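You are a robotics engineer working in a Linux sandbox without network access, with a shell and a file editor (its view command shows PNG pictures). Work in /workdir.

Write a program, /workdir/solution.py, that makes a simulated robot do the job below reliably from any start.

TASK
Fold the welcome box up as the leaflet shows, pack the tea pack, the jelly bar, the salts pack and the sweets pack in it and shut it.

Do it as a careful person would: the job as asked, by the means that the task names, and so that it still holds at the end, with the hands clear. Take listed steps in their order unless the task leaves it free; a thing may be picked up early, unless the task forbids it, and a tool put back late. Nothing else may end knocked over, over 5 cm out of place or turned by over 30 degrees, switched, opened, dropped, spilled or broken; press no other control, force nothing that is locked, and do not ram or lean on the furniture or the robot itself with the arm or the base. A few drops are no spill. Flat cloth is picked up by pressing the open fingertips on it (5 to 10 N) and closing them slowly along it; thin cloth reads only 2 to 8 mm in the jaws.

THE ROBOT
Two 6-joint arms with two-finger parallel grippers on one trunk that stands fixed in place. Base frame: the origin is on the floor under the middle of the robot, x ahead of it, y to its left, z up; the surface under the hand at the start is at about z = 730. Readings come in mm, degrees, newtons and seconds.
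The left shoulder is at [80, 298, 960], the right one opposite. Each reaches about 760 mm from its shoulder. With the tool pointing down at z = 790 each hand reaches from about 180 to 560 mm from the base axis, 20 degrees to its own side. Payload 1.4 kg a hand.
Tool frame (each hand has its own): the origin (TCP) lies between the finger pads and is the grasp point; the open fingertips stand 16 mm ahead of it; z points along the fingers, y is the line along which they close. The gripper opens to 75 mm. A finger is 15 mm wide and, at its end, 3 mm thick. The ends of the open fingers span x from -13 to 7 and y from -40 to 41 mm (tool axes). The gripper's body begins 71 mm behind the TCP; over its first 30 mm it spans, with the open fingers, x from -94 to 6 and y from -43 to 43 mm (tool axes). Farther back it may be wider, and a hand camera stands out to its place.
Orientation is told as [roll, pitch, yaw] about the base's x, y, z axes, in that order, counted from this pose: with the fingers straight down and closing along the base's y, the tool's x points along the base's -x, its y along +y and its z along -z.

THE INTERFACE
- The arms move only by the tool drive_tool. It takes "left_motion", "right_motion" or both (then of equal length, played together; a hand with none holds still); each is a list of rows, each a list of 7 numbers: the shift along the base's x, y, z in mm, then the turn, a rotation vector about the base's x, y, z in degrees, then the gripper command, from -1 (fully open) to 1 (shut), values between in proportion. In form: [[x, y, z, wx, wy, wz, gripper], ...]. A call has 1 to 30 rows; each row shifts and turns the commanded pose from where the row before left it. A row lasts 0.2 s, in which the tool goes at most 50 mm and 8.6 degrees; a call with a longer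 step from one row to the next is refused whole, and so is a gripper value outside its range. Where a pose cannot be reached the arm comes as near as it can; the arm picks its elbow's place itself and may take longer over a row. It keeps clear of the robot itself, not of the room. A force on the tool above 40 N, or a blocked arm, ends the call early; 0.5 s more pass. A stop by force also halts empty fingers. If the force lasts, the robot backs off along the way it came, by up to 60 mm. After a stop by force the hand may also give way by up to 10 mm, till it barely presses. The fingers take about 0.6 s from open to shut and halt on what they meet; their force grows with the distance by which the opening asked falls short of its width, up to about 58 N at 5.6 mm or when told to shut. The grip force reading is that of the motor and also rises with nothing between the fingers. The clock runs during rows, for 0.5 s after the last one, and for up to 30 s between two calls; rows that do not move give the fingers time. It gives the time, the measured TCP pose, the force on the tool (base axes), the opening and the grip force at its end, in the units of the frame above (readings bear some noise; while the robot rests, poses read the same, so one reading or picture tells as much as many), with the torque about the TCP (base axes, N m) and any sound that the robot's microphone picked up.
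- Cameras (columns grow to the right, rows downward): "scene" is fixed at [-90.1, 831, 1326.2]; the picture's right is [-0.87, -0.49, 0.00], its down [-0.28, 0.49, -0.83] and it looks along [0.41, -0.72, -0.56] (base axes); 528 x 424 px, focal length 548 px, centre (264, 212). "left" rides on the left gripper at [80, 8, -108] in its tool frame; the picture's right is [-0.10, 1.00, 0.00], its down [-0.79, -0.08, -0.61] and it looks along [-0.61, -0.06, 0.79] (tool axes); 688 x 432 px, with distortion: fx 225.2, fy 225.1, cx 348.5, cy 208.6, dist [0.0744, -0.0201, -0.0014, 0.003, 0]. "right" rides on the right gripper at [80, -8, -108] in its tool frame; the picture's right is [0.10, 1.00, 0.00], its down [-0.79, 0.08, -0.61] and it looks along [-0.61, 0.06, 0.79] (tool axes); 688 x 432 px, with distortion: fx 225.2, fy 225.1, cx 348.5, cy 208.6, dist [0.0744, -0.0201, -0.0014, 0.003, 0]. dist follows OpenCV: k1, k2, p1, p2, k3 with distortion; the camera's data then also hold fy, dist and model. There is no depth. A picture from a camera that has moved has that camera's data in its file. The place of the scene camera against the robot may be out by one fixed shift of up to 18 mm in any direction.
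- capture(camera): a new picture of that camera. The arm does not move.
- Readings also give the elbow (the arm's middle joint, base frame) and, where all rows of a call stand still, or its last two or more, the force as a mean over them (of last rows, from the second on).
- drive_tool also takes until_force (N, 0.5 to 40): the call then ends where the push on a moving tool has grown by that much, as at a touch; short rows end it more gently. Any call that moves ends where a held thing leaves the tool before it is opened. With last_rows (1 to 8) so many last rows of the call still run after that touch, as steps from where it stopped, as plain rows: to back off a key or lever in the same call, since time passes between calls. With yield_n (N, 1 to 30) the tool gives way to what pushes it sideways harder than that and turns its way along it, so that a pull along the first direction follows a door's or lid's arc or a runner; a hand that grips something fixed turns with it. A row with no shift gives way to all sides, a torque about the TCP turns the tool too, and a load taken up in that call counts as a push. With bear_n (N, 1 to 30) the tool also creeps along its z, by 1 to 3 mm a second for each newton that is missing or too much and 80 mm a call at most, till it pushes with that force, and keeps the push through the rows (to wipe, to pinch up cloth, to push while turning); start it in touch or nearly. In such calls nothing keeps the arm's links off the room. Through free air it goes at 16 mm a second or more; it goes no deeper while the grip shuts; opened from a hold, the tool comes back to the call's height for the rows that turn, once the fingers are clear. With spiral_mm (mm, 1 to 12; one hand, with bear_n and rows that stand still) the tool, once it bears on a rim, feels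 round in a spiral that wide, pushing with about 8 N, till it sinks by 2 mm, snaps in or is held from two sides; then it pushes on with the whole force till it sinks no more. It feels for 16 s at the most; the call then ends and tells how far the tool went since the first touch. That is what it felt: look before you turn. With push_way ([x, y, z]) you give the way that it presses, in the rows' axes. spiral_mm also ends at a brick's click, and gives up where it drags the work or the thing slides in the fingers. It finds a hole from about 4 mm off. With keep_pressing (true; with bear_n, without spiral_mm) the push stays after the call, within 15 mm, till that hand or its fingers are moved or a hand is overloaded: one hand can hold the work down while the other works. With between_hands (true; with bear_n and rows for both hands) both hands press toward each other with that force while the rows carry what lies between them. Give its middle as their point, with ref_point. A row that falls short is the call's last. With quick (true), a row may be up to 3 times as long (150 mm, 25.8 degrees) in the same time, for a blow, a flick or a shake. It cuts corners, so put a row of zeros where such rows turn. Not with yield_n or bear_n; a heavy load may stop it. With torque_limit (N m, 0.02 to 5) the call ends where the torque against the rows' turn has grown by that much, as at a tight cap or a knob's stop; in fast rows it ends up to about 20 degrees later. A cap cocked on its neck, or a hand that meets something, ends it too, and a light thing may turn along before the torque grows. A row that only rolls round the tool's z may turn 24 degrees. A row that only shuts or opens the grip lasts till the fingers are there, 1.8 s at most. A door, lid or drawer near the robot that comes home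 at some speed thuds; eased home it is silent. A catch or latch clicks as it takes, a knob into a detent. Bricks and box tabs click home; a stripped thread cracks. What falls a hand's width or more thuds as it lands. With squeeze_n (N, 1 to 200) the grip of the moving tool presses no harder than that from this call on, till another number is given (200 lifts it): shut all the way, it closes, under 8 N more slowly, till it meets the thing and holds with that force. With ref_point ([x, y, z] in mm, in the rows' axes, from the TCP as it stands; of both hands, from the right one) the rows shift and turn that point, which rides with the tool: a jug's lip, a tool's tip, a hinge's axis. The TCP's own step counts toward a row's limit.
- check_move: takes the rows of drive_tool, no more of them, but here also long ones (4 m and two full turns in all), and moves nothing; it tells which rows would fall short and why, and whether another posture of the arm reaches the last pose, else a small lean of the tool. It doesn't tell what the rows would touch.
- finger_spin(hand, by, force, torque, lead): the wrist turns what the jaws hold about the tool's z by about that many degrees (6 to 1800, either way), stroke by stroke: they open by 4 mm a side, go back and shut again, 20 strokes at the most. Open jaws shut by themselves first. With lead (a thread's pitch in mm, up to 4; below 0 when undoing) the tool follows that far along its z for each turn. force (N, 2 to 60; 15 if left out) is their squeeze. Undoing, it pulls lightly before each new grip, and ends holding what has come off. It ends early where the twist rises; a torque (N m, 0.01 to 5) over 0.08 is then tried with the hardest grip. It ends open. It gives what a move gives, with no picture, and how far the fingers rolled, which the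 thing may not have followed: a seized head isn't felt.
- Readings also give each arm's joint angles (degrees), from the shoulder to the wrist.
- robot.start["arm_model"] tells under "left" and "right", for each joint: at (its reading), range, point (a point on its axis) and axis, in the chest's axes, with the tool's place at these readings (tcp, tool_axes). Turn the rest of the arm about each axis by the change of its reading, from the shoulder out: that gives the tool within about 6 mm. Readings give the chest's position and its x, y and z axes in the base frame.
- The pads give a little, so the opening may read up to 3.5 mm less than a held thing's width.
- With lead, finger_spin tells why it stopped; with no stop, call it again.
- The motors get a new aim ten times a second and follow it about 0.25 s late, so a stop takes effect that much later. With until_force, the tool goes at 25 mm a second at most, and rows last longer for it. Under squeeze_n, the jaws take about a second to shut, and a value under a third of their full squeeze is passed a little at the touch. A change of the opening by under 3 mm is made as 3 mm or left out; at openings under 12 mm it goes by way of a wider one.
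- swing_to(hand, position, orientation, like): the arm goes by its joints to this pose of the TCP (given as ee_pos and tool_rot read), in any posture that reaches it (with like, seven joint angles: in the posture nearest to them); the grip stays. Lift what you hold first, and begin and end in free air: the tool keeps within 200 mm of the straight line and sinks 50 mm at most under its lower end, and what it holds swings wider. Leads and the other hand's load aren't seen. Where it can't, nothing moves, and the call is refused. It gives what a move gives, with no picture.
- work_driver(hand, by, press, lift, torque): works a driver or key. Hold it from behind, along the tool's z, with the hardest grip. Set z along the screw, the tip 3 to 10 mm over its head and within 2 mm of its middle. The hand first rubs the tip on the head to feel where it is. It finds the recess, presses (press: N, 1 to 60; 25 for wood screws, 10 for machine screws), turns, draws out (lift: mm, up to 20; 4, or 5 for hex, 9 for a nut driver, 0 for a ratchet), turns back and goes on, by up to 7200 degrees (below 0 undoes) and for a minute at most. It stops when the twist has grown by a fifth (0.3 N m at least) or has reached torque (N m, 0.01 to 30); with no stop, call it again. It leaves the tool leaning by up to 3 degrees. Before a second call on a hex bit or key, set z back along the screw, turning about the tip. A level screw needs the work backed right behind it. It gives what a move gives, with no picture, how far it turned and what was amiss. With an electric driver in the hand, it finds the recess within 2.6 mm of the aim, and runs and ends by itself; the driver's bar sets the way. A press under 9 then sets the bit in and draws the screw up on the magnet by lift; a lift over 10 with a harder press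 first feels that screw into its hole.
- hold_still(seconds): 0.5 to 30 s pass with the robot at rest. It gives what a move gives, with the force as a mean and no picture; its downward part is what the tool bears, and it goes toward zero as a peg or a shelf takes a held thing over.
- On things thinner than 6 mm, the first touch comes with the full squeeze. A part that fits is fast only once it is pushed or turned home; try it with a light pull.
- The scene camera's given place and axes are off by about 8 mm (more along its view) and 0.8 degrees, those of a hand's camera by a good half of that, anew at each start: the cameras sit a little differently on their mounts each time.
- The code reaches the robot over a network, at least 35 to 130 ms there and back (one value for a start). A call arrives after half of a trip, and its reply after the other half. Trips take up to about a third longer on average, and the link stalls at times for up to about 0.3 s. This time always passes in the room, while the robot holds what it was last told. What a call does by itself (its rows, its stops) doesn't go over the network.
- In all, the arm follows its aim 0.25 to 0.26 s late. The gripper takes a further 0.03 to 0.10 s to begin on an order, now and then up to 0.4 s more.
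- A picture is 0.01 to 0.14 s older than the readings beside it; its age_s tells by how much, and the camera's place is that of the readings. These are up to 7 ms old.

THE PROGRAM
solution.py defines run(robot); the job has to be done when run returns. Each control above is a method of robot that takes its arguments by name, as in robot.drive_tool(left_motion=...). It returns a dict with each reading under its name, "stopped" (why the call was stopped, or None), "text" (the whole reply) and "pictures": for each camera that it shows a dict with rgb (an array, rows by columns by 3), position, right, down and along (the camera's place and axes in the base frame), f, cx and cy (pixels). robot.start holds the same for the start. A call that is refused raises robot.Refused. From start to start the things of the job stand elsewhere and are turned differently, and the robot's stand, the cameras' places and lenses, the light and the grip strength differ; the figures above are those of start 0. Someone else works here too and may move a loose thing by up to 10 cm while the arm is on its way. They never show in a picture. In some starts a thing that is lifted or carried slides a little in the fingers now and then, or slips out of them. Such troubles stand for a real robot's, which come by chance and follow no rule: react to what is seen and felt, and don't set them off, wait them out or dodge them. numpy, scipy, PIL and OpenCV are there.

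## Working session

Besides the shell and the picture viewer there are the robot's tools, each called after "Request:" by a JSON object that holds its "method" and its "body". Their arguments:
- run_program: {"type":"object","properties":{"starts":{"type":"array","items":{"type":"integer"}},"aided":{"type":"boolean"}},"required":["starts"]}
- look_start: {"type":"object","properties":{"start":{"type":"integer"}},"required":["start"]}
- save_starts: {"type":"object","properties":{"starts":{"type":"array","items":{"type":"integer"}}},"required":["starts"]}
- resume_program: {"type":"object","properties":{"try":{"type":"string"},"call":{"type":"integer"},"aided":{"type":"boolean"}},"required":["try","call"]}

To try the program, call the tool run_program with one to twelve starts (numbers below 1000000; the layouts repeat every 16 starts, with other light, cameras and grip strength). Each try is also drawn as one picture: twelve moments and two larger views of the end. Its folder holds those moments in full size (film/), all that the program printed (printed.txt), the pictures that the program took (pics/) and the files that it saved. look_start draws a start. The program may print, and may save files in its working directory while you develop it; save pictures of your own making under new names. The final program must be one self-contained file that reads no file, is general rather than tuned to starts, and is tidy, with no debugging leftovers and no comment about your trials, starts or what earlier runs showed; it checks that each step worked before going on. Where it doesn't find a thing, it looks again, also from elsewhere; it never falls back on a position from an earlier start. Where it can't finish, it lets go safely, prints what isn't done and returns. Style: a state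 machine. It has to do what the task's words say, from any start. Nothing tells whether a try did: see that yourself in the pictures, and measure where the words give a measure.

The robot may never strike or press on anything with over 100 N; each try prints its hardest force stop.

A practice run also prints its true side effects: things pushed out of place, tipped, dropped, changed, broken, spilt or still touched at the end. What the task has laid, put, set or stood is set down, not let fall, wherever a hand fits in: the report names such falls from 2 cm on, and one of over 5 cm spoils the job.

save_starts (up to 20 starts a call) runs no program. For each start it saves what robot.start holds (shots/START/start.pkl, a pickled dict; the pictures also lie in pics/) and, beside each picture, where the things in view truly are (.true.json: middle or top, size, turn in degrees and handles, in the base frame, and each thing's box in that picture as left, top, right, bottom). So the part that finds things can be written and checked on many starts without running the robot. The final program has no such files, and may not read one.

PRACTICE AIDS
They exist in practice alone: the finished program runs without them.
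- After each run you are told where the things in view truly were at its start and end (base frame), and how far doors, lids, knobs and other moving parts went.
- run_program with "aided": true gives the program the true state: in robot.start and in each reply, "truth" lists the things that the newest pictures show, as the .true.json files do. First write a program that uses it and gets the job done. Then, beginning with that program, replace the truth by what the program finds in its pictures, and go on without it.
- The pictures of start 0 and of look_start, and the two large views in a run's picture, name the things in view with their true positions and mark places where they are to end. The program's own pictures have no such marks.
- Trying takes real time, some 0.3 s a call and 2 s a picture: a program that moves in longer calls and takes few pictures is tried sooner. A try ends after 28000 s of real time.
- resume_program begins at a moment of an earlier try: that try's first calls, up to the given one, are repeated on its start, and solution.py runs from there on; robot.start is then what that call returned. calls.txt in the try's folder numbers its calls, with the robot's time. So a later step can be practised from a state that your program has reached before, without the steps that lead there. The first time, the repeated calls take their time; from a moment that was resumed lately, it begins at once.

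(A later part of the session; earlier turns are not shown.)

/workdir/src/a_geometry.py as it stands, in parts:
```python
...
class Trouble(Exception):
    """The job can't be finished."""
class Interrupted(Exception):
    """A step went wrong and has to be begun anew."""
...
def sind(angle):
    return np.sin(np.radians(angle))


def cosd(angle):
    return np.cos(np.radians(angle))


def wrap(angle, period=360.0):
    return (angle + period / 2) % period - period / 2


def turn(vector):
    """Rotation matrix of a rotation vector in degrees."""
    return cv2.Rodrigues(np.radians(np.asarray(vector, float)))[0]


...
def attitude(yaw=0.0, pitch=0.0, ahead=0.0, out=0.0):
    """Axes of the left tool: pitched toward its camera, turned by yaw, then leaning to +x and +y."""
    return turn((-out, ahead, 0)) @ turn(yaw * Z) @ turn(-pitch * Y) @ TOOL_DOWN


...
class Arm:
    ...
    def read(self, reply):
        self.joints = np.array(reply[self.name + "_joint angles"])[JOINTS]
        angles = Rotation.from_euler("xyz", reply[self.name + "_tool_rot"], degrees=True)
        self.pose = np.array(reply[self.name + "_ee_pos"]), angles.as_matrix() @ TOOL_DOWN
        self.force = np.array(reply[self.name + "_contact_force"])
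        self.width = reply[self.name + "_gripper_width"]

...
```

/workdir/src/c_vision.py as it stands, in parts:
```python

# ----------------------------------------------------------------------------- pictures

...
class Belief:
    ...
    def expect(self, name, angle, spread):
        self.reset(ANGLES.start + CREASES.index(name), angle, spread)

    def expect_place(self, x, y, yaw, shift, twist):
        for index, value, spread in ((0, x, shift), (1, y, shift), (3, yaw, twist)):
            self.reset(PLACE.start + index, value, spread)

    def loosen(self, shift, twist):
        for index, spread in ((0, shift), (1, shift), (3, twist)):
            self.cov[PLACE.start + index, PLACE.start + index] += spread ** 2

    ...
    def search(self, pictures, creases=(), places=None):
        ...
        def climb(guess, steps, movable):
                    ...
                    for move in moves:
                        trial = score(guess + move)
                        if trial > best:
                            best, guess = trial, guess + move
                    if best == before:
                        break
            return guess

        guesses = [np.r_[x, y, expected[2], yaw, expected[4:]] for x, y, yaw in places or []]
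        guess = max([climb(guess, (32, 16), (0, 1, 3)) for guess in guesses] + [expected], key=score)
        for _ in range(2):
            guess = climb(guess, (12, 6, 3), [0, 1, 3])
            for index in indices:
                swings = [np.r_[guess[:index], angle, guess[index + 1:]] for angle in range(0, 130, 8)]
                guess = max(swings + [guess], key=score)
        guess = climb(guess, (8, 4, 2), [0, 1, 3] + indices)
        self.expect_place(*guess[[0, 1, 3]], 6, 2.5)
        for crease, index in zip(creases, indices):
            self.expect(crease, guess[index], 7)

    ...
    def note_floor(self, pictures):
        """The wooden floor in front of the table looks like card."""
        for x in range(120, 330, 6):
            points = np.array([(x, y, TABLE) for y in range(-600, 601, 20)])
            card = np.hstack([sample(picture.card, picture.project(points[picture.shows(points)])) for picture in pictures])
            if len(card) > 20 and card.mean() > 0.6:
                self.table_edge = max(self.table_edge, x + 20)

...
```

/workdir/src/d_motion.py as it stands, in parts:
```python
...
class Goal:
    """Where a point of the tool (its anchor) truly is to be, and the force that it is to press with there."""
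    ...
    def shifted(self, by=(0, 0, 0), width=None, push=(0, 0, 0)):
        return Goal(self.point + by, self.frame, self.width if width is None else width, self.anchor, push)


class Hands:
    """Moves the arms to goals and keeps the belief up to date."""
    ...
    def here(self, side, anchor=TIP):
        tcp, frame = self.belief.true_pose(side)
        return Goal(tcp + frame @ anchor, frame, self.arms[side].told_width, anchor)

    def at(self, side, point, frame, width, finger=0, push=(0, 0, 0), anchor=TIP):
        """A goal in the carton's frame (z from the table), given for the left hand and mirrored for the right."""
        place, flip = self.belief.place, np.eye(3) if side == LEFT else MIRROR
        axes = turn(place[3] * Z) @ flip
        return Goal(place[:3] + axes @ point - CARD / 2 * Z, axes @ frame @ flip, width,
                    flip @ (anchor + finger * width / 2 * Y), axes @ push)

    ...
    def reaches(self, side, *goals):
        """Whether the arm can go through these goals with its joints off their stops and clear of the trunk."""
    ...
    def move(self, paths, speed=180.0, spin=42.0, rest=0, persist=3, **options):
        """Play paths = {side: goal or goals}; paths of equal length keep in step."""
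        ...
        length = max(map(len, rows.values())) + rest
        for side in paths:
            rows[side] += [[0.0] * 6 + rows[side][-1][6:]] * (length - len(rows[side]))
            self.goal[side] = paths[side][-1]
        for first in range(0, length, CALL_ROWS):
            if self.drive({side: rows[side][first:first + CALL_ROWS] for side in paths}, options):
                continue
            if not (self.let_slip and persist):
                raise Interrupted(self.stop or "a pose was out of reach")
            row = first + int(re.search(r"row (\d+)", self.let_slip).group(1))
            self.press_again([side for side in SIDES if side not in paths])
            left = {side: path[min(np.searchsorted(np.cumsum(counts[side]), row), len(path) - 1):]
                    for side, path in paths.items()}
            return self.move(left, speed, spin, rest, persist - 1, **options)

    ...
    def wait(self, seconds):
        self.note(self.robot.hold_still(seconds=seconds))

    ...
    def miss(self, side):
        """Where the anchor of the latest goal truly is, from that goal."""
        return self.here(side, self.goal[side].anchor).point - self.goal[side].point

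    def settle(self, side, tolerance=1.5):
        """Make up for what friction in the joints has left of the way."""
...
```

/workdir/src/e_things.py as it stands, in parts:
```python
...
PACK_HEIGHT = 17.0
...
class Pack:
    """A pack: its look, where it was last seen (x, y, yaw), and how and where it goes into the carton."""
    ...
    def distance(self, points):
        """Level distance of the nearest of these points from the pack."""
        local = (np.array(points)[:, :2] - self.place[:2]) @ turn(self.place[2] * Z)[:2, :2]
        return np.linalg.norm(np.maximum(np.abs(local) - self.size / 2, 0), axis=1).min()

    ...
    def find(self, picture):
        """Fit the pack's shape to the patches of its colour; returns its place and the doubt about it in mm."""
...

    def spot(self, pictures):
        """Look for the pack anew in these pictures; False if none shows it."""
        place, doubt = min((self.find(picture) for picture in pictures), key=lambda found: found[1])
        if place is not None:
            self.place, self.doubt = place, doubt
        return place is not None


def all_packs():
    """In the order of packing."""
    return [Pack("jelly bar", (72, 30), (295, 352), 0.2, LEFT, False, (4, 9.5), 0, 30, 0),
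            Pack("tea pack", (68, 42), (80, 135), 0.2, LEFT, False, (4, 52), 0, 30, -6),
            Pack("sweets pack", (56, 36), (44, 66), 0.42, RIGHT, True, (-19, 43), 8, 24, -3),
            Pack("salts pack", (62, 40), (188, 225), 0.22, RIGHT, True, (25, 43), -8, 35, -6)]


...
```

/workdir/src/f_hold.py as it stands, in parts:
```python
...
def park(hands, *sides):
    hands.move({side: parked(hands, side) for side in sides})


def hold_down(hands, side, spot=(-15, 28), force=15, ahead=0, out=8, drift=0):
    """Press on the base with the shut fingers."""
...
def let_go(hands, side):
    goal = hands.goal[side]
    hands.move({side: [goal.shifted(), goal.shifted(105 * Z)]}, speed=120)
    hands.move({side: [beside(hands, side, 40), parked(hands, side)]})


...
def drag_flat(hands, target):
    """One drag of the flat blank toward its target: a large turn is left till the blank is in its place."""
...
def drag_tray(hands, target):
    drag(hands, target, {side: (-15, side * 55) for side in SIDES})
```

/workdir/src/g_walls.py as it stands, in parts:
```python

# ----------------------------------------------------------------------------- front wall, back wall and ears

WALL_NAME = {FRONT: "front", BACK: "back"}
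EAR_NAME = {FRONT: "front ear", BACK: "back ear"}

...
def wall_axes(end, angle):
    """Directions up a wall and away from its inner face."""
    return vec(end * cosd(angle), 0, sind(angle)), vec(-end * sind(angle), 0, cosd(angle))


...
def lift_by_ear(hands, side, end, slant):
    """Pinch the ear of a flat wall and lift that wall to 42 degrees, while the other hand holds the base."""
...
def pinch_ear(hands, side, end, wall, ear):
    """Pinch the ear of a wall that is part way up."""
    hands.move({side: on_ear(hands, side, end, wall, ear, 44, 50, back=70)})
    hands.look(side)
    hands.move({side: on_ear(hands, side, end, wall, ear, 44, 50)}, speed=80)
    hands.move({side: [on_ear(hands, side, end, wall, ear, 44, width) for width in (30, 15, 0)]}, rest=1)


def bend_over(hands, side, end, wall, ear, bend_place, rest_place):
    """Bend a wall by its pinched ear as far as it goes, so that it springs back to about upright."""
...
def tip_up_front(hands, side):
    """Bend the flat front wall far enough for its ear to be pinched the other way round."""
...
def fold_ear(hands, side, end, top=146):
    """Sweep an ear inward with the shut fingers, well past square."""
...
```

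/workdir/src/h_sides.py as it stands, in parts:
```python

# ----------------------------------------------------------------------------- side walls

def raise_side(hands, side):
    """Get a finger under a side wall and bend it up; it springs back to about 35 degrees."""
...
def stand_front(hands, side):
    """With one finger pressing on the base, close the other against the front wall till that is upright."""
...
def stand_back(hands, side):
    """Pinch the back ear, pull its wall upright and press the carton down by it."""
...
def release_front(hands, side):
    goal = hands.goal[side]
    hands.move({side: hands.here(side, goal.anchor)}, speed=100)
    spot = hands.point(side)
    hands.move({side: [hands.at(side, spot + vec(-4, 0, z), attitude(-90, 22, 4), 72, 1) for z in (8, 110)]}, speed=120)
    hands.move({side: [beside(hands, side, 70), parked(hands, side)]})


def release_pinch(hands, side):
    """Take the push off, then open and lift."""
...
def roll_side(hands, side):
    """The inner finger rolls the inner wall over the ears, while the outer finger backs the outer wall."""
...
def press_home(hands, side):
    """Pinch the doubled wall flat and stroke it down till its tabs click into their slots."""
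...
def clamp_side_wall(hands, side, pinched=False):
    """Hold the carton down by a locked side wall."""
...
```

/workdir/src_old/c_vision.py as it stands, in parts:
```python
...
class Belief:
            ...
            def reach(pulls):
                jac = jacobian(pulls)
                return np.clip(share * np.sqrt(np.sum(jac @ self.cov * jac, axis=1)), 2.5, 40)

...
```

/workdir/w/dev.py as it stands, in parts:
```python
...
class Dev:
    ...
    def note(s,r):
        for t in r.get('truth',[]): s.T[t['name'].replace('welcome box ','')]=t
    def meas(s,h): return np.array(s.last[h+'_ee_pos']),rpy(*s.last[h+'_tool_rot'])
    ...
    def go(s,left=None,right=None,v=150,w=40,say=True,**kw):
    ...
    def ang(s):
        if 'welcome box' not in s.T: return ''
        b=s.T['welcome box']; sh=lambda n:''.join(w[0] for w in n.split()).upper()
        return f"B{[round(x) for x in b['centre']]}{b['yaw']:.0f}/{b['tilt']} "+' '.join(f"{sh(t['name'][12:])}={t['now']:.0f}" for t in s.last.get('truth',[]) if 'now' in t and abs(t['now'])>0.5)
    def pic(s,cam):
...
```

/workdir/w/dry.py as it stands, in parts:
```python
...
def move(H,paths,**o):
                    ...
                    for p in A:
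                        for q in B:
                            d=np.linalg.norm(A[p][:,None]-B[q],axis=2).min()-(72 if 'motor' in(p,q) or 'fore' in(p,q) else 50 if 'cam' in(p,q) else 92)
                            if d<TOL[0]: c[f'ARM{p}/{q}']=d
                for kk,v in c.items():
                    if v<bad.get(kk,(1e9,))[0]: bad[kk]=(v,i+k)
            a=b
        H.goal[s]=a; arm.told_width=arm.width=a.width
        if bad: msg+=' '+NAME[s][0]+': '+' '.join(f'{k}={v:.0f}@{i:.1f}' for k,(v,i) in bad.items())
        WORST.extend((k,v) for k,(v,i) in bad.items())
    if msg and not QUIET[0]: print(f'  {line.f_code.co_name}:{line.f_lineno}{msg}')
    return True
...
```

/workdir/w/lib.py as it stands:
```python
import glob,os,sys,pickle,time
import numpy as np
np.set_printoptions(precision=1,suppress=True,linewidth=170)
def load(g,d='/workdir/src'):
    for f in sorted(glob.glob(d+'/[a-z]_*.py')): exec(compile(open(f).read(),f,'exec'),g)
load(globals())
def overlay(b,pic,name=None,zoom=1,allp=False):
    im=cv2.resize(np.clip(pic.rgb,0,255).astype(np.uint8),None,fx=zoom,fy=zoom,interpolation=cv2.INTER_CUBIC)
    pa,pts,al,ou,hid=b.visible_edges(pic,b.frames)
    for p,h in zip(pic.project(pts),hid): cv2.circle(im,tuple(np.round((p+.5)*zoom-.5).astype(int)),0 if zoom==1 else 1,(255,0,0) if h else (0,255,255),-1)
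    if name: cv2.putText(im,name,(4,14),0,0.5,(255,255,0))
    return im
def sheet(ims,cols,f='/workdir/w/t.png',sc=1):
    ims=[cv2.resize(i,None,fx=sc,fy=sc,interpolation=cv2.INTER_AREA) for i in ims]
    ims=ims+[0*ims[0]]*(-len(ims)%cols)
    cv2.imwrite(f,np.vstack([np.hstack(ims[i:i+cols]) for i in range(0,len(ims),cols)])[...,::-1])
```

```bash
cd /workdir; cat > src/i_packing.py <<'E'


# ----------------------------------------------------------------------------- packing

CARRY_HEIGHT = 26


class Grip:
    """How the jaws sit on a pack: along its length or across it, turned by twist against it."""

    def __init__(self, pack, lengthwise, twist, pitch, offset=0):
        self.side, self.twist, self.pitch, self.offset = pack.side, twist, pitch, offset
        self.span = pack.size[0 if lengthwise else 1]
        self.opening = min(OPEN, self.span + 24)

    def pose(self, place, lift, width=0):
        yaw = place[2] + self.twist
        point = vec(*place[:2], TABLE + PACK_HEIGHT / 2 + lift) + self.offset * turn(yaw * Z)[:, 0]
        return Goal(point, attitude(yaw, self.pitch), width, PAD)

    def fingertips(self, place):
        goal = self.pose(place, 0)
        return [goal.tcp + goal.frame @ vec(x, side * (self.opening / 2 + 4), 14) for x in (-14, 7) for side in SIDES]

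    def check(self, hands):
        if not -7 < hands.arms[self.side].width - self.span < 4:
            raise Interrupted("the pack isn't in the fingers")


def choose_grip(hands, pack, others, final):
    """A grip that the arm can take where the pack lies; a final one also suits the pack's berth."""
    if final:
        ways = [(pack.lengthwise, pack.pitch, pack.offset)]
    else:
        senses = {pack.lengthwise: True, False: True}
        ways = [(lengthwise, pitch, 0) for pitch in (25, 12, 36, 0, 45) for lengthwise in senses]
    outward = np.degrees(np.arctan2(pack.place[1] - pack.side * 298, pack.place[0] - 80))
    for lengthwise, pitch, offset in ways:
        first = wrap(pack.place[2] + 90 * lengthwise - outward, 180) + outward
        for yaw in (first, first - 180 * np.sign(first - outward)):
            grip = Grip(pack, lengthwise, yaw - pack.place[2], pitch, offset)
            room = all(other.distance(grip.fingertips(pack.place)) > 7 for other in others)
            if room and abs(yaw) < 125 and hands.reaches(pack.side, *(grip.pose(pack.place, z) for z in (70, 0))):
                return grip
    return None


def hover(hands, pack, goal):
    """Go above a pack and look at it; True if it lies where it was thought to."""
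    side, thought = pack.side, pack.place.copy()
    hands.move({side: goal})
    if not pack.spot([hands.look(side)]):
        pack.place = None
        raise Interrupted("a pack isn't where it was")
    return np.linalg.norm(pack.place[:2] - thought[:2]) < 22 and abs(pack.place[2] - thought[2]) < 12


def pick(hands, pack, others, final):
    """Take a pack; returns the grip, or None if there is none to be had."""
    side = pack.side
    for _ in range(4):
        grip = choose_grip(hands, pack, others, final)
        if grip is None:
            return None
        if hover(hands, pack, grip.pose(pack.place, 70, grip.opening)):
            break
    hands.move({side: grip.pose(pack.place, 24, grip.opening)}, speed=120)
    hands.settle(side)
    hands.move({side: grip.pose(pack.place, 0, grip.opening)}, speed=70)
    hands.settle(side, 2)
    hands.move({side: grip.pose(pack.place, 0)}, rest=3, squeeze_n=12)
    grip.check(hands)
    hands.move({side: grip.pose(pack.place, CARRY_HEIGHT)}, speed=100)
    grip.check(hands)
    return grip


def draw_nearer(hands, pack):
    """Press on a pack that can't be gripped where it lies, and slide it toward the middle of the hand's reach."""
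    side = pack.side
    way = vec(400, side * 340, 0) - vec(*pack.place[:2], 0)
    way *= min(1, 100 / np.linalg.norm(way))
    outward = np.degrees(np.arctan2(pack.place[1] - side * 298, pack.place[0] - 80))
    frame = attitude(outward, np.interp(pack.place[0], (280, 560), (0, 45)))

    def pose(lift, share=0, push=(0, 0, 0)):
        return Goal(vec(*pack.place[:2], TABLE + PACK_HEIGHT + lift) + share * way, frame, 16, push=push)

    hover(hands, pack, pose(60, 0.15))
    hands.move({side: [pose(20), pose(0), pose(0, 0, -3 * Z)]}, speed=80)
    hands.move({side: pose(0, 1, 1.2 * way / np.linalg.norm(way) - 3 * Z)}, speed=70, rest=1)
    hands.move({side: [pose(0, 1), pose(70, 1)]}, speed=120)
    pack.place[:2] += way[:2]
    pack.spot([hands.look(side)])


def set_aside(hands, pack, others, blocked):
    """Put a pack on a free spot at its side of the carton, turned to suit its final grip."""
    side, grip = pack.side, pick(hands, pack, others, final=False)
    if grip is None:
        return draw_nearer(hands, pack)
    spots = sorted(product(range(360, 481, 20), side * np.arange(330, 491, 20)),
                   key=lambda spot: np.linalg.norm(spot - pack.place[:2]) + abs(spot[1]))
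    spots = [spot for spot in spots if cdist([spot], blocked).min() > 70 and all(other.distance([spot]) > 62 for other in others)]
    yaw = 0 if grip.span == pack.size[0 if pack.lengthwise else 1] else -70 * side
    place = vec(*spots[0], yaw - grip.twist) if spots else pack.place
    hands.move({side: [grip.pose((pack.place + place) / 2, CARRY_HEIGHT), grip.pose(place, CARRY_HEIGHT)]})
    grip.check(hands)
    hands.move({side: grip.pose(place, -1)}, speed=60, rest=1)
    hands.move({side: grip.pose(place, 0, grip.opening)}, rest=1, squeeze_n=200)
    hands.move({side: grip.pose(place, 75, grip.opening)}, speed=140)
    pack.place = place


def stow(hands, pack, grip):
    """Carry a pack into its berth and set it down."""
    side = pack.side

    def pose(lift, width=0, spot=pack.berth, lean=pack.lean):
        point = spot[0] + pack.offset, spot[1], CARD + PACK_HEIGHT / 2 + lift
        return hands.at(side, point, attitude(0, pack.pitch, 0, lean), width, anchor=PAD)

    above = pack.berth[0] - 10, pack.berth[1]
    hands.move({side: pose(CARRY_HEIGHT, spot=(-15, 190), lean=0)})
    hands.look(side)
    grip.check(hands)
    hands.move({side: [pose(72, spot=(-15, 150), lean=0), pose(72, spot=above)]})
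    hands.look(side)
    hands.move({side: [pose(60), pose(22)]}, speed=100)
    hands.settle(side, 1)
    hands.move({side: pose(0)}, speed=50, rest=1)
    width = hands.arms[side].width + 7
    hands.move({side: pose(0.5, width)}, rest=2, squeeze_n=200)
    hands.move({side: [pose(40, width), pose(105, width, above)]}, speed=100)
    park(hands, side)
E
cat > src/j_lid.py <<'E'


# ----------------------------------------------------------------------------- wings, tuck and lid

LID_LENGTH = 109.6


def lid_axes(hands, lid):
    """Middle of the lid's crease, and the directions up the lid and away from its inner face."""
    back = hands.belief.angle("back")
    return (vec(BASE_X, 0, CARD / 2) + WALL * wall_axes(BACK, back)[0], *wall_axes(BACK, back + lid))


def roll_wings(hands, top=120, rest=65):
    """Pinch both wings and bend them in by turns, each hand holding the carton for the other."""
    crease, up, inward = lid_axes(hands, hands.belief.angle("lid"))
    first = {side: hands.belief.angle(("wing", side)) for side in SIDES}

    def pose(side, wing, width=0, back=0, press=0):
        along = Y * cosd(wing) + inward * sind(wing)
        z, x = -(up + along) * np.sqrt(0.5), (along - up) * np.sqrt(0.5)
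        point = crease + 85 * Y + 78 * up + 30 * along - back * z
        return hands.at(side, point, np.array([x, np.cross(z, x), z]).T, width, 0, -press * Z, MID)

    hands.move({side: pose(side, first[side], 50, 65) for side in SIDES})
    for side in SIDES:
        hands.look(side)
    hands.move({side: pose(side, first[side], 50) for side in SIDES}, speed=80)
    hands.move({side: [pose(side, first[side], width) for width in (25, 0)] for side in SIDES}, rest=1, squeeze_n=30)
    keys = [(first[LEFT], first[RIGHT]), (50, 50), (top, 50), (rest, rest), (rest - 10, top), (rest, rest)]
    for start, end in pairwise(keys):
        hands.move({side: [pose(side, wing, press=1) for wing in np.linspace(start[index], end[index], 5)[1:]]
                    for index, side in enumerate(SIDES)}, rest=3)
    hands.move({side: [pose(side, rest, 24), pose(side, rest, 24, 60)] for side in SIDES}, squeeze_n=200)
    for side in SIDES:
        hands.belief.expect(("wing", side), 62, 7)


def flatten_wings(hands, top=168):
    """From both sides at once, press the wings nearly flat against the lid, so that they spring back to square."""
    crease, up, inward = lid_axes(hands, hands.belief.angle("lid"))
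    first, root = np.mean([hands.belief.angle(("wing", side)) for side in SIDES]), crease + 85 * Y + 58 * up

    def pose(side, wing, push=0, out=0):
        point = root + 36 * (Y * cosd(wing) + inward * sind(wing)) + 1.5 * (Y * sind(wing) - inward * cosd(wing))
        width = root[0] - point[0] + np.interp(wing, (90, 130), (14, 1))
        return hands.at(side, point + out * Y, attitude(-90, 60), max(width, 0), -1, -push * sind(wing) * Y)

    hands.move({side: pose(side, first, 0, 70) for side in SIDES}, speed=140)
    for side in SIDES:
        hands.look(side)
    hands.move({side: pose(side, first, 0, 15) for side in SIDES}, speed=120)
    hands.move({side: [pose(side, wing, np.interp(wing, (first, 110), (1, 4))) for wing in np.linspace(first, top, 9)]
                for side in SIDES}, speed=60)
    hands.wait(2)
    hands.move({side: [pose(side, wing) for wing in np.linspace(top, 90, 4)] + [pose(side, 90, 0, 70)] for side in SIDES},
               speed=90)
    for side in SIDES:
        hands.belief.expect(("wing", side), 96, 7)


def on_tuck(hands, side, lid, tuck, roll, width=0, push=0, down=0, pull=0, away=0, off=0):
    """The rear finger on the back of the tuck flap, pushing that flap, down the lid and forward."""
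    crease, up, inward = lid_axes(hands, lid)
    along, face = lid_axes(hands, lid + tuck)[1:]
    frame = attitude(-90, 30, -roll)
    point = crease + LID_LENGTH * up + 35 * along + 4 * Y - away * frame[:, 2]
    point -= (CARD / 2 + off + 3 * max(0, -cosd(lid + tuck - roll))) * face
    return hands.at(side, point, frame, width, int(width < 45), push * face - down * up + pull * inward)


def on_lid(hands, side, lid, push=0, off=0, along=0, reach=45, y=14, ahead=12):
    """The shut fingers on the back of the lid."""
    crease, up, inward = lid_axes(hands, lid)
    point = crease + reach * up + y * Y - (1 + off + 3 * cosd(lid + ahead)) * inward
    return hands.at(side, point, attitude(-90, 28, ahead), 0, 0, push * inward + along * up)


def shut_lid(hands, side, top=110):
    """One hand folds the tuck and leads it in behind the front wall, while the other brings the lid down."""
    other, first = -side, hands.belief.angle("lid")
    hands.move({other: hands.at(other, (-10, 220, 170), attitude(0, 15), 60),
                side: hands.at(side, (0, 180, 250), attitude(-90, 40), 50)})
    hands.move({side: on_tuck(hands, side, first, 0, 0, 50, away=50)})
    hands.look(side)
    hands.move({side: on_tuck(hands, side, first, 0, 0, 50)}, speed=80)
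    hands.move({side: on_tuck(hands, side, first, 0, 0)}, rest=2, squeeze_n=45)
    hands.move({side: on_tuck(hands, side, first, 0, 0, down=7)}, speed=80)
    hands.move({side: [on_tuck(hands, side, 0, tuck, tuck, down=7) for tuck in np.linspace(0, 68, 7)[1:]]}, spin=35)
    keys = ((0, 78, 64, 8, 0, 7), (0, 90, 60, 13, 0, 7), (3, 102, 58, 20, 6, 0, 0.5), (5, top, 55, 40, 6, 0, 1.5),
            (12, top, 42, 40, 6, 0, 2), (20, top, 30, 40, 6, 0, 2))
    for pair in (keys[:2], keys[2:4], keys[4:]):
        hands.move({side: [on_tuck(hands, side, *key) for key in pair]}, speed=60, spin=25, squeeze_n=200)
    hands.move({other: [on_lid(hands, other, 20, off=20).shifted(other * 200 * Y + 30 * Z),
                        on_lid(hands, other, 20, off=30).shifted(other * 120 * Y), on_lid(hands, other, 20, off=20)]})
    hands.move({other: [on_lid(hands, other, 20), on_lid(hands, other, 20, 2)]}, speed=70)
    for lid in (32, 44, 55, 64, 73):
        hands.move({side: on_tuck(hands, side, lid, top, 24, 40, 6, pull=0.7),
                    other: on_lid(hands, other, lid, 3.5, along=2 * sind(lid))}, speed=60)
    hands.move({side: [on_tuck(hands, side, 73, 100, 24, 40), on_tuck(hands, side, 73, 100, 24, 40, off=20).shifted(10 * Z)],
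                other: [on_lid(hands, other, 75, 3)] * 2}, speed=80)
    hands.move({other: [on_lid(hands, other, 85, 6), on_lid(hands, other, 92, 12)]}, speed=60, rest=2)

    def near_front(push=0, off=0):
        return on_lid(hands, side, 92, push, off, reach=95, y=20, ahead=-20)

    hands.move({side: [near_front(off=35).shifted(-30 * X), near_front(off=25)]})
    hands.move({side: [near_front(), near_front(15)]}, speed=70, rest=2)
    hands.move({hand: [hands.goal[hand].shifted(), hands.goal[hand].shifted(80 * Z + hand * 30 * Y)] for hand in SIDES}, speed=80)
    hands.belief.expect("lid", 90, 5)
    hands.belief.expect("tuck", 90, 5)
E
cat > src/k_job.py <<'E'


# ----------------------------------------------------------------------------- the job

class State(Enum):
    SURVEY = "finding the blank and the packs"
    CLEAR = "clearing the packs from around the blank"
    ALIGN = "sliding the blank into reach"
    BACK_WALL = "folding up the back wall"
    FRONT_WALL = "folding up the front wall"
    EARS = "folding in the ears"
    SIDE_WALLS = "folding up the side walls"
    LOCK = "locking the side walls"
    PACK = "packing"
    WINGS = "folding the lid's wings"
    LID = "shutting the lid"
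    DONE = "done"


SURVEY_VIEWS = ((400, 170, 200), 0), ((270, 340, 220), 0), ((450, 320, 190), -90), ((330, 150, 200), -90)
ANY_PLACE = list(product((340, 480), (-100, 40, 180), range(-180, 180, 30)))


class Job:
    """Each state looks at what is believed, does the next piece of its work, checks it and names the next state."""

    def __init__(self, robot):
        self.hands, self.packs = Hands(robot), all_packs()
        self.belief = self.hands.belief
        self.state, self.attempts = State.SURVEY, Counter()
        self.leaflet, self.flat_place = np.zeros((0, 2)), None
        self.locked, self.packed, self.calibrated = [], [], False

    def run(self):
        try:
            while self.state is not State.DONE:
                self.step()
        except Trouble as trouble:
            self.withdraw()
            states = list(State)
            print(f"Gave up: {trouble}. Not done:", "; ".join(state.value for state in states[states.index(self.state):-1]))

    def step(self):
        try:
            self.state = getattr(self, self.state.name.lower())()
        except (Interrupted, self.hands.robot.Refused) as reason:
            print(f"While {self.state.value}: {reason}")
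            self.recover()

    def attempt(self, what, limit):
        self.attempts[what] += 1
        if self.attempts[what] > limit:
            raise Trouble(f"{self.state.value} didn't work")

    # -- looking

    def inspect(self, *creases):
        """With both hands clear, find the carton and these folds anew."""
        hands, found = self.hands, False
        for view in (parked, beside):
            hands.move({side: view(hands, side, 60) for side in SIDES})
            x, y, _, yaw = self.belief.place
            near = list(product(x + vec(-60, 0, 60), y + vec(-60, 0, 60), yaw + vec(-20, 0, 20)))
            found |= hands.review([hands.picture(side) for side in SIDES], creases, None if found else near)
        park(hands, *SIDES)
        if not found and not hands.review(self.view_from(*SURVEY_VIEWS[1]), CREASES, ANY_PLACE):
            raise Trouble("the carton can't be made out")

    def view_from(self, point, yaw):
        self.hands.move({side: Goal(point * vec(1, side, 1) + TABLE * Z, attitude(side * yaw), 0) for side in SIDES})
        return [self.hands.picture(side) for side in SIDES]

    def find_packs(self, packs):
        for view in SURVEY_VIEWS[1:]:
            if any(pack.place is None for pack in packs):
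                pictures = self.view_from(*view)
                for pack in packs:
                    pack.spot(pictures)
        if any(pack.place is None for pack in packs):
            raise Trouble("a pack can't be found")

    def angle(self, crease):
        return self.belief.angle(crease)

    def others(self, pack):
        return [other for other in self.packs if other is not pack and other.place is not None]

    def is_near(self, target, shift, twist):
        x, y, _, yaw = self.belief.place
        return np.hypot(x - target[0], y - target[1]) < shift and abs(wrap(yaw - target[2])) < twist

    def bring_to(self, target, shift=18, twist=7):
        """Slide the part-folded carton to where the hands can work on it."""
        for _ in range(3):
            if self.is_near(target, shift, twist):
                break
            drag_tray(self.hands, target)
            self.inspect()

    # -- going wrong

    def withdraw(self):
        """Let go and bring both hands clear."""
        hands = self.hands
        for side in SIDES:
            for _ in range(2):
                try:
                    goal = hands.here(side)
                    width = min(OPEN, hands.arms[side].width + 16)
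                    hands.move({side: goal.shifted(width=width)}, rest=1, squeeze_n=200)
                    back = -25 * goal.frame[:, 2] + 10 * Z
                    hands.move({side: [goal.shifted(back, width), goal.shifted(back + max(
                        TABLE + 120 - goal.point[2], 10) * Z + side * 20 * Y, width)]}, speed=90)
                    break
                except (Interrupted, hands.robot.Refused):
                    continue

    def recover(self):
        self.attempt("recovery", 12)
        self.withdraw()
        try:
            if self.state in (State.SURVEY, State.CLEAR, State.ALIGN):
                self.state = State.SURVEY
            else:
                self.inspect(*self.loose_creases())
        except (Interrupted, self.hands.robot.Refused):
            self.recover()

    def loose_creases(self):
        """The folds that the present state may have changed."""
        def pairs(*names):
            return [(name, side) for name in names for side in SIDES]

        if self.state in (State.BACK_WALL, State.FRONT_WALL, State.EARS):
            return ["back", "front", "lid", *pairs("front ear", "back ear")]
        if self.state in (State.SIDE_WALLS, State.LOCK):
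            return ["back", "front", *(crease for crease in pairs("outer", "top", "inner") if crease[1] not in self.locked)]
        return ["lid", "tuck", *pairs("wing")]

    # -- the states

    def survey(self):
        self.attempt("survey", 6)
        found = False
        for pack in self.packs:
            pack.place, pack.doubt = None, np.inf
        for index, view in enumerate(SURVEY_VIEWS):
            if index > 1 and found and all(pack.doubt < 5 for pack in self.packs):
                break
            pictures = self.view_from(*view)
            self.belief.note_floor(pictures)
            if found:
                self.hands.review(pictures)
            else:
                self.belief.loosen(100, 90)
                found = self.hands.review(pictures, (), ANY_PLACE, needed=0.5)
            self.leaflet = np.vstack([self.leaflet, *map(leaflet_points, pictures)])
            for pack in self.packs:
                pack.spot(pictures, pack.doubt)
        if not found:
            return State.SURVEY
        near = self.leaflet[np.abs(self.leaflet[:, 1]) < 295]
        room = np.min(near[:, 0] - np.sqrt(295 ** 2 - near[:, 1] ** 2), initial=380)
        self.flat_place = vec(np.clip(min(room, max(self.belief.place[0], 355)), 300, 380), 0, 4)
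        return State.CLEAR

    def swept(self):
        """Points of the table that the blank passes over, or where the hands work."""
        outline, start = np.vstack([EDGE_POINT[::3], *OUTLINES]), self.belief.place[[0, 1, 3]]
        shift, twist = self.flat_place[:2] - start[:2], wrap(self.flat_place[2] - start[2])
        shares = [(share, share * (abs(twist) <= 30)) for share in np.linspace(0, 1, 6)] + [(1, share) for share in np.linspace(0, 1, 12)]
        points = [(outline @ turn((start[2] + turned * twist) * Z).T)[:, :2] + start[:2] + shifted * shift for shifted, turned in shares]
        return np.vstack(points + [np.array(list(product(range(190, 531, 20), range(-250, 251, 20))))])

    def clear(self):
        self.find_packs(self.packs)
        blocked = self.swept()
        for pack in self.packs:
            if pack.distance(blocked) < 22:
                self.attempt(("clear", pack.name), 5)
                set_aside(self.hands, pack, self.others(pack), np.vstack([blocked, self.leaflet]))
                return State.CLEAR
        return State.ALIGN

    def align(self):
        hands = self.hands
        if not self.is_near(self.flat_place, 16, 6):
            self.attempt("align", 9)
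            hands.move({side: hands.here(side).shifted(max(TABLE + 110 - hands.here(side).point[2], 0) * Z) for side in SIDES})
            drag_flat(hands, self.flat_place)
            x, y, _, yaw = self.belief.place
            near = list(product(x + vec(-50, 0, 50), y + vec(-50, 0, 50), yaw + vec(-30, 0, 30)))
            return State.ALIGN if hands.review(self.view_from((340, 170, 180), 0), (), near, 0.45) else State.SURVEY
        for point, frame in (((0, 130, 150), attitude()), ((0, 100, 70), attitude(-90, 0, 0, 15)), ((10, 95, 50), attitude(0, 25, 0, 20))):
            hands.move({side: hands.at(side, point, frame, OPEN) for side in SIDES})
            for side in SIDES:
                hands.look(side)
        park(hands, *SIDES)
        return State.BACK_WALL

    def working_hand(self, what):
        return LEFT if self.attempts[what] in (3, 4) else RIGHT

    def back_wall(self):
        hands, wall = self.hands, self.angle("back")
        if wall > 66:
            return State.FRONT_WALL
        self.attempt("back wall", 5)
        side = self.working_hand("back wall")
        if wall < 22:
            self.bring_to(self.flat_place * (1, 1, -side), 25, 10)
            lift_by_ear(hands, side, BACK, 44)
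            wall, ear = 42, 33
        else:
            ear = self.angle(("back ear", side))
            pinch_ear(hands, side, BACK, wall, ear)
        bend_over(hands, side, BACK, wall, ear, vec(395, 0, -18 * side), vec(385, 0, 15))
        self.inspect("back", "lid", ("back ear", side))
        return State.BACK_WALL

    def front_wall(self):
        hands, wall = self.hands, self.angle("front")
        if wall > 68:
            return State.EARS
        self.attempt("front wall", 6)
        side = RIGHT
        if wall < 30:
            self.bring_to(vec(385, 0, 15))
            tip_up_front(hands, side)
        else:
            self.bring_to(vec(408, 0, -3), 22, 9)
            wall, ear = wall + 8, self.angle(("front ear", side))
            pinch_ear(hands, side, FRONT, wall, ear)
            bend_over(hands, side, FRONT, wall, ear, vec(370, 0, -12), HOME)
        self.inspect("front", "back", ("front ear", side))
        return State.FRONT_WALL

    def ears(self):
        hands = self.hands
        for side in (RIGHT, LEFT):
            ends = [end for end in (BACK, FRONT) if self.angle((EAR_NAME[end], side)) < 62]
            if ends:
                self.attempt(("ears", side), 4)
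                self.bring_to(HOME)
                hold_down(hands, -side)
                hands.look(side)
                for end in ends:
                    fold_ear(hands, side, end)
                park(hands, side)
                let_go(hands, -side)
                self.inspect("back", "front", *((name, side) for name in EAR_NAME.values()))
                return State.EARS
        return State.SIDE_WALLS

    def side_walls(self):
        hands = self.hands
        for side in (LEFT, RIGHT):
            if self.angle(("outer", side)) < 22:
                self.attempt(("side wall", side), 4)
                self.bring_to(HOME, 22, 9)
                hold_down(hands, -side, out=4)
                raise_side(hands, side)
                park(hands, side)
                let_go(hands, -side)
                self.inspect(("outer", side), "back", "front")
                return State.SIDE_WALLS
        return State.LOCK

    def lock(self):
        hands = self.hands
        if len(self.locked) == 2:
            return State.PACK
        side = LEFT if self.locked else RIGHT
        self.attempt(("lock", side), 4)
        self.bring_to(HOME, 25, 10)
        if self.locked:
            clamp_side_wall(hands, -side)
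        else:
            stand_front(hands, side)
            stand_back(hands, -side)
            release_front(hands, side)
        hands.look(side)
        if self.angle(("outer", side)) < 22:
            raise_side(hands, side)
        roll_side(hands, side)
        if press_home(hands, side):
            self.locked.append(side)
            for crease in ("outer", "top", "inner", "front ear", "back ear"):
                self.belief.expect((crease, side), 90, 1)
        release_pinch(hands, side)
        release_pinch(hands, -side)
        self.inspect(*self.loose_creases())
        return State.LOCK

    def pack(self):
        hands = self.hands
        if len(self.packed) == len(self.packs):
            return State.WINGS
        pack = self.packs[len(self.packed)]
        self.attempt(("pack", pack.name), 7)
        if not self.packed:
            self.bring_to(HOME, 25, 10)
        self.find_packs([pack])
        park(hands, *SIDES)
        others = [other for other in self.others(pack) if other not in self.packed]
        grip = pick(hands, pack, others, final=True)
        if grip is None:
            set_aside(hands, pack, others, np.vstack([self.belief.place[:2], self.leaflet]))
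        else:
            stow(hands, pack, grip)
            self.packed.append(pack)
            self.inspect()
        return State.PACK

    def wings(self):
        wings = [("wing", side) for side in SIDES]
        least = min(map(self.angle, wings))
        if least > 84:
            return State.LID
        self.attempt("wings", 5)
        if least < 40:
            roll_wings(self.hands)
        else:
            flatten_wings(self.hands)
        self.inspect("lid", *wings)
        return State.WINGS

    def lid(self):
        if self.angle("lid") > 84:
            return State.DONE
        self.attempt("lid", 1)
        shut_lid(self.hands, RIGHT)
        self.inspect("lid", "tuck")
        return State.LID


def run(robot):
    Job(robot).run()
E
python - <<'E'
s=open('/workdir/src/e_things.py').read()
a=s.index('    def spot'); b=s.index('def all_packs')
s=s[:a]+'''    def spot(self, pictures, doubt_limit=np.inf):
        """Look for the pack anew in these pictures; False if none shows it well enough."""
        place, doubt = min((self.find(picture) for picture in pictures), key=lambda found: found[1])
        if doubt < doubt_limit:
            before = 0 if self.place is None else self.place[2]
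            self.place, self.doubt = vec(*place[:2], before + wrap(place[2] - before, 180)), doubt
        return doubt < doubt_limit


'''+s[b:]
open('/workdir/src/e_things.py','w').write(s)
s=open('/workdir/src/c_vision.py').read()
a=s.index('        guesses = [np.r_[x, y'); b=s.index('        self.expect_place(*guess')
s=s[:a]+'''        def refine(guess):
            for _ in range(2):
                for index in indices:
                    swings = [np.r_[guess[:index], angle, guess[index + 1:]] for angle in range(0, 130, 8)]
                    guess = max([guess] + swings, key=score)
                guess = climb(guess, (12, 6, 3), [0, 1, 3])
            return climb(guess, (8, 4, 2), [0, 1, 3] + indices)

        guesses = [climb(np.r_[x, y, expected[2], yaw, expected[4:]], (32, 16), (0, 1, 3)) for x, y, yaw in places or []]
        guess = max(map(refine, [expected] + sorted(guesses, key=score)[-2:]), key=score)
        guess[3] = wrap(guess[3])
'''+s[b:]
open('/workdir/src/c_vision.py','w').write(s)
E
mkdir -p w/old; mv w/steps*.py w/aid.py w/dry*.py w/t[0-9]*.py w/dev.py w/vis0.py w/geo.py w/old/; cp w/old/dry.py w/dry_src.py
cat > w/aid.py <<'E'
"""dev wrapper: logging, truth, checkpoints"""
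import sys; sys.path.insert(0,'/workdir/w')
from lib import *
import builtins,re,traceback
def short(n):
    w=n.replace('welcome box ','').split(); return ''.join(x[0] for x in w).upper() if len(w)>1 or w[0]!='lid' else 'LID'
def fm(v): return '('+' '.join(f'{round(x)}' for x in v)+')'
def cname(n):
    return {'front':'FW','back':'BW','lid':'LID','tuck':'TF'}[n] if isinstance(n,str) else 'LR'[n[1]<0]+{'front ear':'FE','back ear':'BE','wing':'LW','outer':'OW','top':'WT','inner':'IW'}[n[0]]
class Spy:
    def __init__(s,robot):
        s.r=robot; s.start=robot.start; s.Refused=robot.Refused; s.n=0; s.T={}; s.now=[]; s.t=0; s.note(robot.start)
    def note(s,r):
        s.t=r.get('time_s',s.t)
        if r.get('truth'):
            s.now=r['truth']
            for t in r['truth']: s.T[t['name']]=t
    def __getattr__(s,k):
        f=getattr(s.r,k)
        def g(**kw):
            try: r=f(**kw)
            finally: s.n+=1
            s.note(r); s.last=r; return r
        return g
    def A(s,T=None): return {short(t['name']):t['now'] for t in (s.now if T is None else T) if 'now' in t}
    def ang(s):
        b=s.T.get('welcome box')
        if not b: return ''
        return f"B{fm(np.array(b['centre'])-(0,0,731))}{wrap(b['yaw']+90):.0f}"+(f"/{b['tilt']}" if b['tilt'] else '')+' '+' '.join(f"{k}={v:.0f}" for k,v in sorted(s.A().items()) if abs(v)>2.5)
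def where():
    f=sys._getframe(2)
    while f.f_code.co_filename.endswith(('d_motion.py','aid.py')) or f.f_code.co_name[0]=='<': f=f.f_back
    return f'{f.f_code.co_name}:{f.f_lineno}'
_drive,_look,_picture,_review,_step,_spot,_inspect=Hands.drive,Hands.look,Hands.picture,Hands.review,Job.step,Pack.spot,Job.inspect
CFG=dict(until=None,job=None,strict=0)
def drive(s,rows,opt):
    goals=dict(s.goal); c=s.clicks
    nt=s.note; first=[]
    def note(r):
        nt(r)
        if not first:
            first.append(r); first.append(' | '.join(f"{NAME[h][0]}{fm(s.point(h))} e{fm(s.miss(h))} F{fm(s.arms[h].force)}"+(f" w{s.arms[h].width:.1f}" if 0.5<s.arms[h].width<74 else '') for h in rows)+' '+s.robot.ang())
        return r
    s.note=note
    try: ok=_drive(s,rows,opt)
    finally: del s.note
    r=first[0]
    print(' ',s.robot.n,where(),first[1],r.get('heard',''))
    if not ok: print('!!',s.robot.n,where(),(r['stopped'] or '')[:90],' '.join(l[l.find('row'):][:130] for l in r['text'].split('\n') if 'out of reach' in l))
    return ok
def picture(s,side):
    p=_picture(s,side); n=p.n=s.robot.n; p.truth=s.robot.now
    pickle.dump(dict(side=side,state=dump(s),truth=s.robot.now,where=where(),data={k:v for k,v in s.robot.last['pictures'][NAME[side]].items()}),open(f'p{n:03d}.pkl','wb'))
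    return p
def perr(s):
    t=s.robot.T.get('welcome box'); b=s.belief
    return fm(np.r_[b.place[:2]-t['centre'][:2],wrap(b.place[3]-t['yaw']-90)]) if t else ''
def look(s,side):
    p0=s.here(side).point; p=_look(s,side); b=s.belief
    cv2.imwrite(f'o{p.n:03d}.jpg',overlay(b,p,f'{p.n} {NAME[side]}')[...,::-1]); A=s.robot.A()
    print(' ',p.n,where(),'look',NAME[side][0],'d',fm(s.here(side).point-p0),'err',perr(s),' '.join(f'{cname(n)}~{b.angle(n):.0f}/{A[cname(n)]:.0f}' for n in CREASES if cname(n) in A and abs(b.angle(n)-A[cname(n)])>4))
    return p
def review(s,pictures,creases=(),places=None,needed=.3):
    pickle.dump(dict(state=dump(s),pics=[p.n for p in pictures],creases=creases,places=places,needed=needed),open(f'r{pictures[0].n:03d}.pkl','wb'))
    ok=_review(s,pictures,creases,places,needed); b=s.belief; A={}
    for p in pictures: cv2.imwrite(f'o{p.n:03d}.jpg',overlay(b,p,f'{p.n} {NAME[p.side]}')[...,::-1]); A.update(s.robot.A(p.truth))
    print('=',pictures[0].n,'review',f'{b.agreement:.2f}','' if ok else 'LOST','P',fm(b.place[[0,1,3]]),'err',perr(s),' '.join(f"{cname(n)}~{b.angle(n):.0f}/{A.get(cname(n),np.nan):.0f}" for n in CREASES if n in creases and max(abs(b.angle(n)),abs(A.get(cname(n),0)))>3 or abs(b.angle(n)-A.get(cname(n),b.angle(n)))>6))
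    return ok
def spot(s,pictures,*a):
    ok=_spot(s,pictures,*a); t=CFG['job'].hands.robot.T.get(s.name)
    if ok or not a: print('  spot',s.name[:3],*((fm(s.place),f'{s.doubt:.1f}','err',fm(np.r_[s.place[:2]-t['centre'][:2],wrap(s.place[2]-t['yaw'],180)]) if t else '') if ok else ['none']))
    return ok
def step(s):
    r=s.hands.robot; CFG['job']=s
    pickle.dump(dict(job=dumpjob(s),n=r.n,t=r.t,T=r.T),open(f'mark_{r.n}.pkl','wb')); n=r.n; st=s.state
    if CFG['until'] and s.state.name==CFG['until']: s.state=State.DONE; return
    if CFG['strict'] and s.attempts['recovery']>=CFG['strict']: s.state=State.DONE; return
    _step(s)
    if r.n>n: print('#',st.name,f'calls {n}-{r.n} t={r.t:.0f}',r.ang())
Hands.drive,Hands.look,Hands.picture,Hands.review,Job.step,Pack.spot=drive,look,picture,review,step,spot
def dump(s): return pickle.dumps({k:v for k,v in s.__dict__.items() if k not in('robot','reply','note')})
def undump(robot,blob):
    s=Hands.__new__(Hands); s.__dict__.update(pickle.loads(blob)); s.robot=robot; return s
def dumpjob(j): return dump(j.hands),pickle.dumps({k:v for k,v in j.__dict__.items() if k not in('hands','belief')})
def resume(robot,run,n):
    m=pickle.load(open(glob.glob(f'/workdir/runs/{run}*/mark_{n}.pkl')[0],'rb')); robot.n=m['n']; robot.T={**m['T'],**robot.T}
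    j=Job(robot); j.hands=undump(robot,m['job'][0]); j.belief=j.hands.belief; j.__dict__.update(pickle.loads(m['job'][1])); CFG['job']=j; return j
def main(f):
    def run(robot):
        o=open('out.txt','w',buffering=1); p=builtins.print
        builtins.print=lambda *a,**k: p(*a,**{**k,'file':o})
        try: f(Spy(robot))
        except Exception: print('EXC',traceback.format_exc())
        builtins.print=p
    return run
E
cat > w/go.sh <<'E'
#!/bin/bash
# go.sh UNTIL [strict] [run call]
cat > /workdir/solution.py <<EOF
import sys; sys.path.insert(0,'/workdir/w')
from aid import *
@main
def run(robot):
    CFG.update(until='$1',strict=${2:-0})
    job=$([ -n "$3" ] && echo "resume(robot,'$3',$4)" || echo "Job(robot)")
    $5
    job.run()
EOF
E
chmod +x w/go.sh; w/go.sh FRONT_WALL 3; python -c "
import sys; sys.path.insert(0,'w'); import aid"; head -12 runs/071_start13/calls.txt | cut -c1-150; grep -c check runs/033_start13/calls.txt
```

```text
1 1.2 s drive_tool
2 1.3 s capture
3 1.6 s capture
4 4.8 s drive_tool
5 5.0 s capture
6 5.2 s capture
7 8.4 s drive_tool
8 8.6 s capture
9 8.8 s capture
10 10.4 s drive_tool
11 12.4 s drive_tool
12 13.3 s drive_tool
3
```

```bash
cd /workdir; w/go.sh EARS 3; cat > w/s.sh <<'E'
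#!/bin/bash
# s.sh run [regex] [cols]: summary lines of each start
for f in $(ls -v /workdir/runs/$1*/out.txt); do echo "== $(basename $(dirname $f))"; grep -E "${2:-^[^ =]}" $f | cut -c1-${3:-170}; done; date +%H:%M
E
chmod +x w/s.sh
```

```text
(no output)
```

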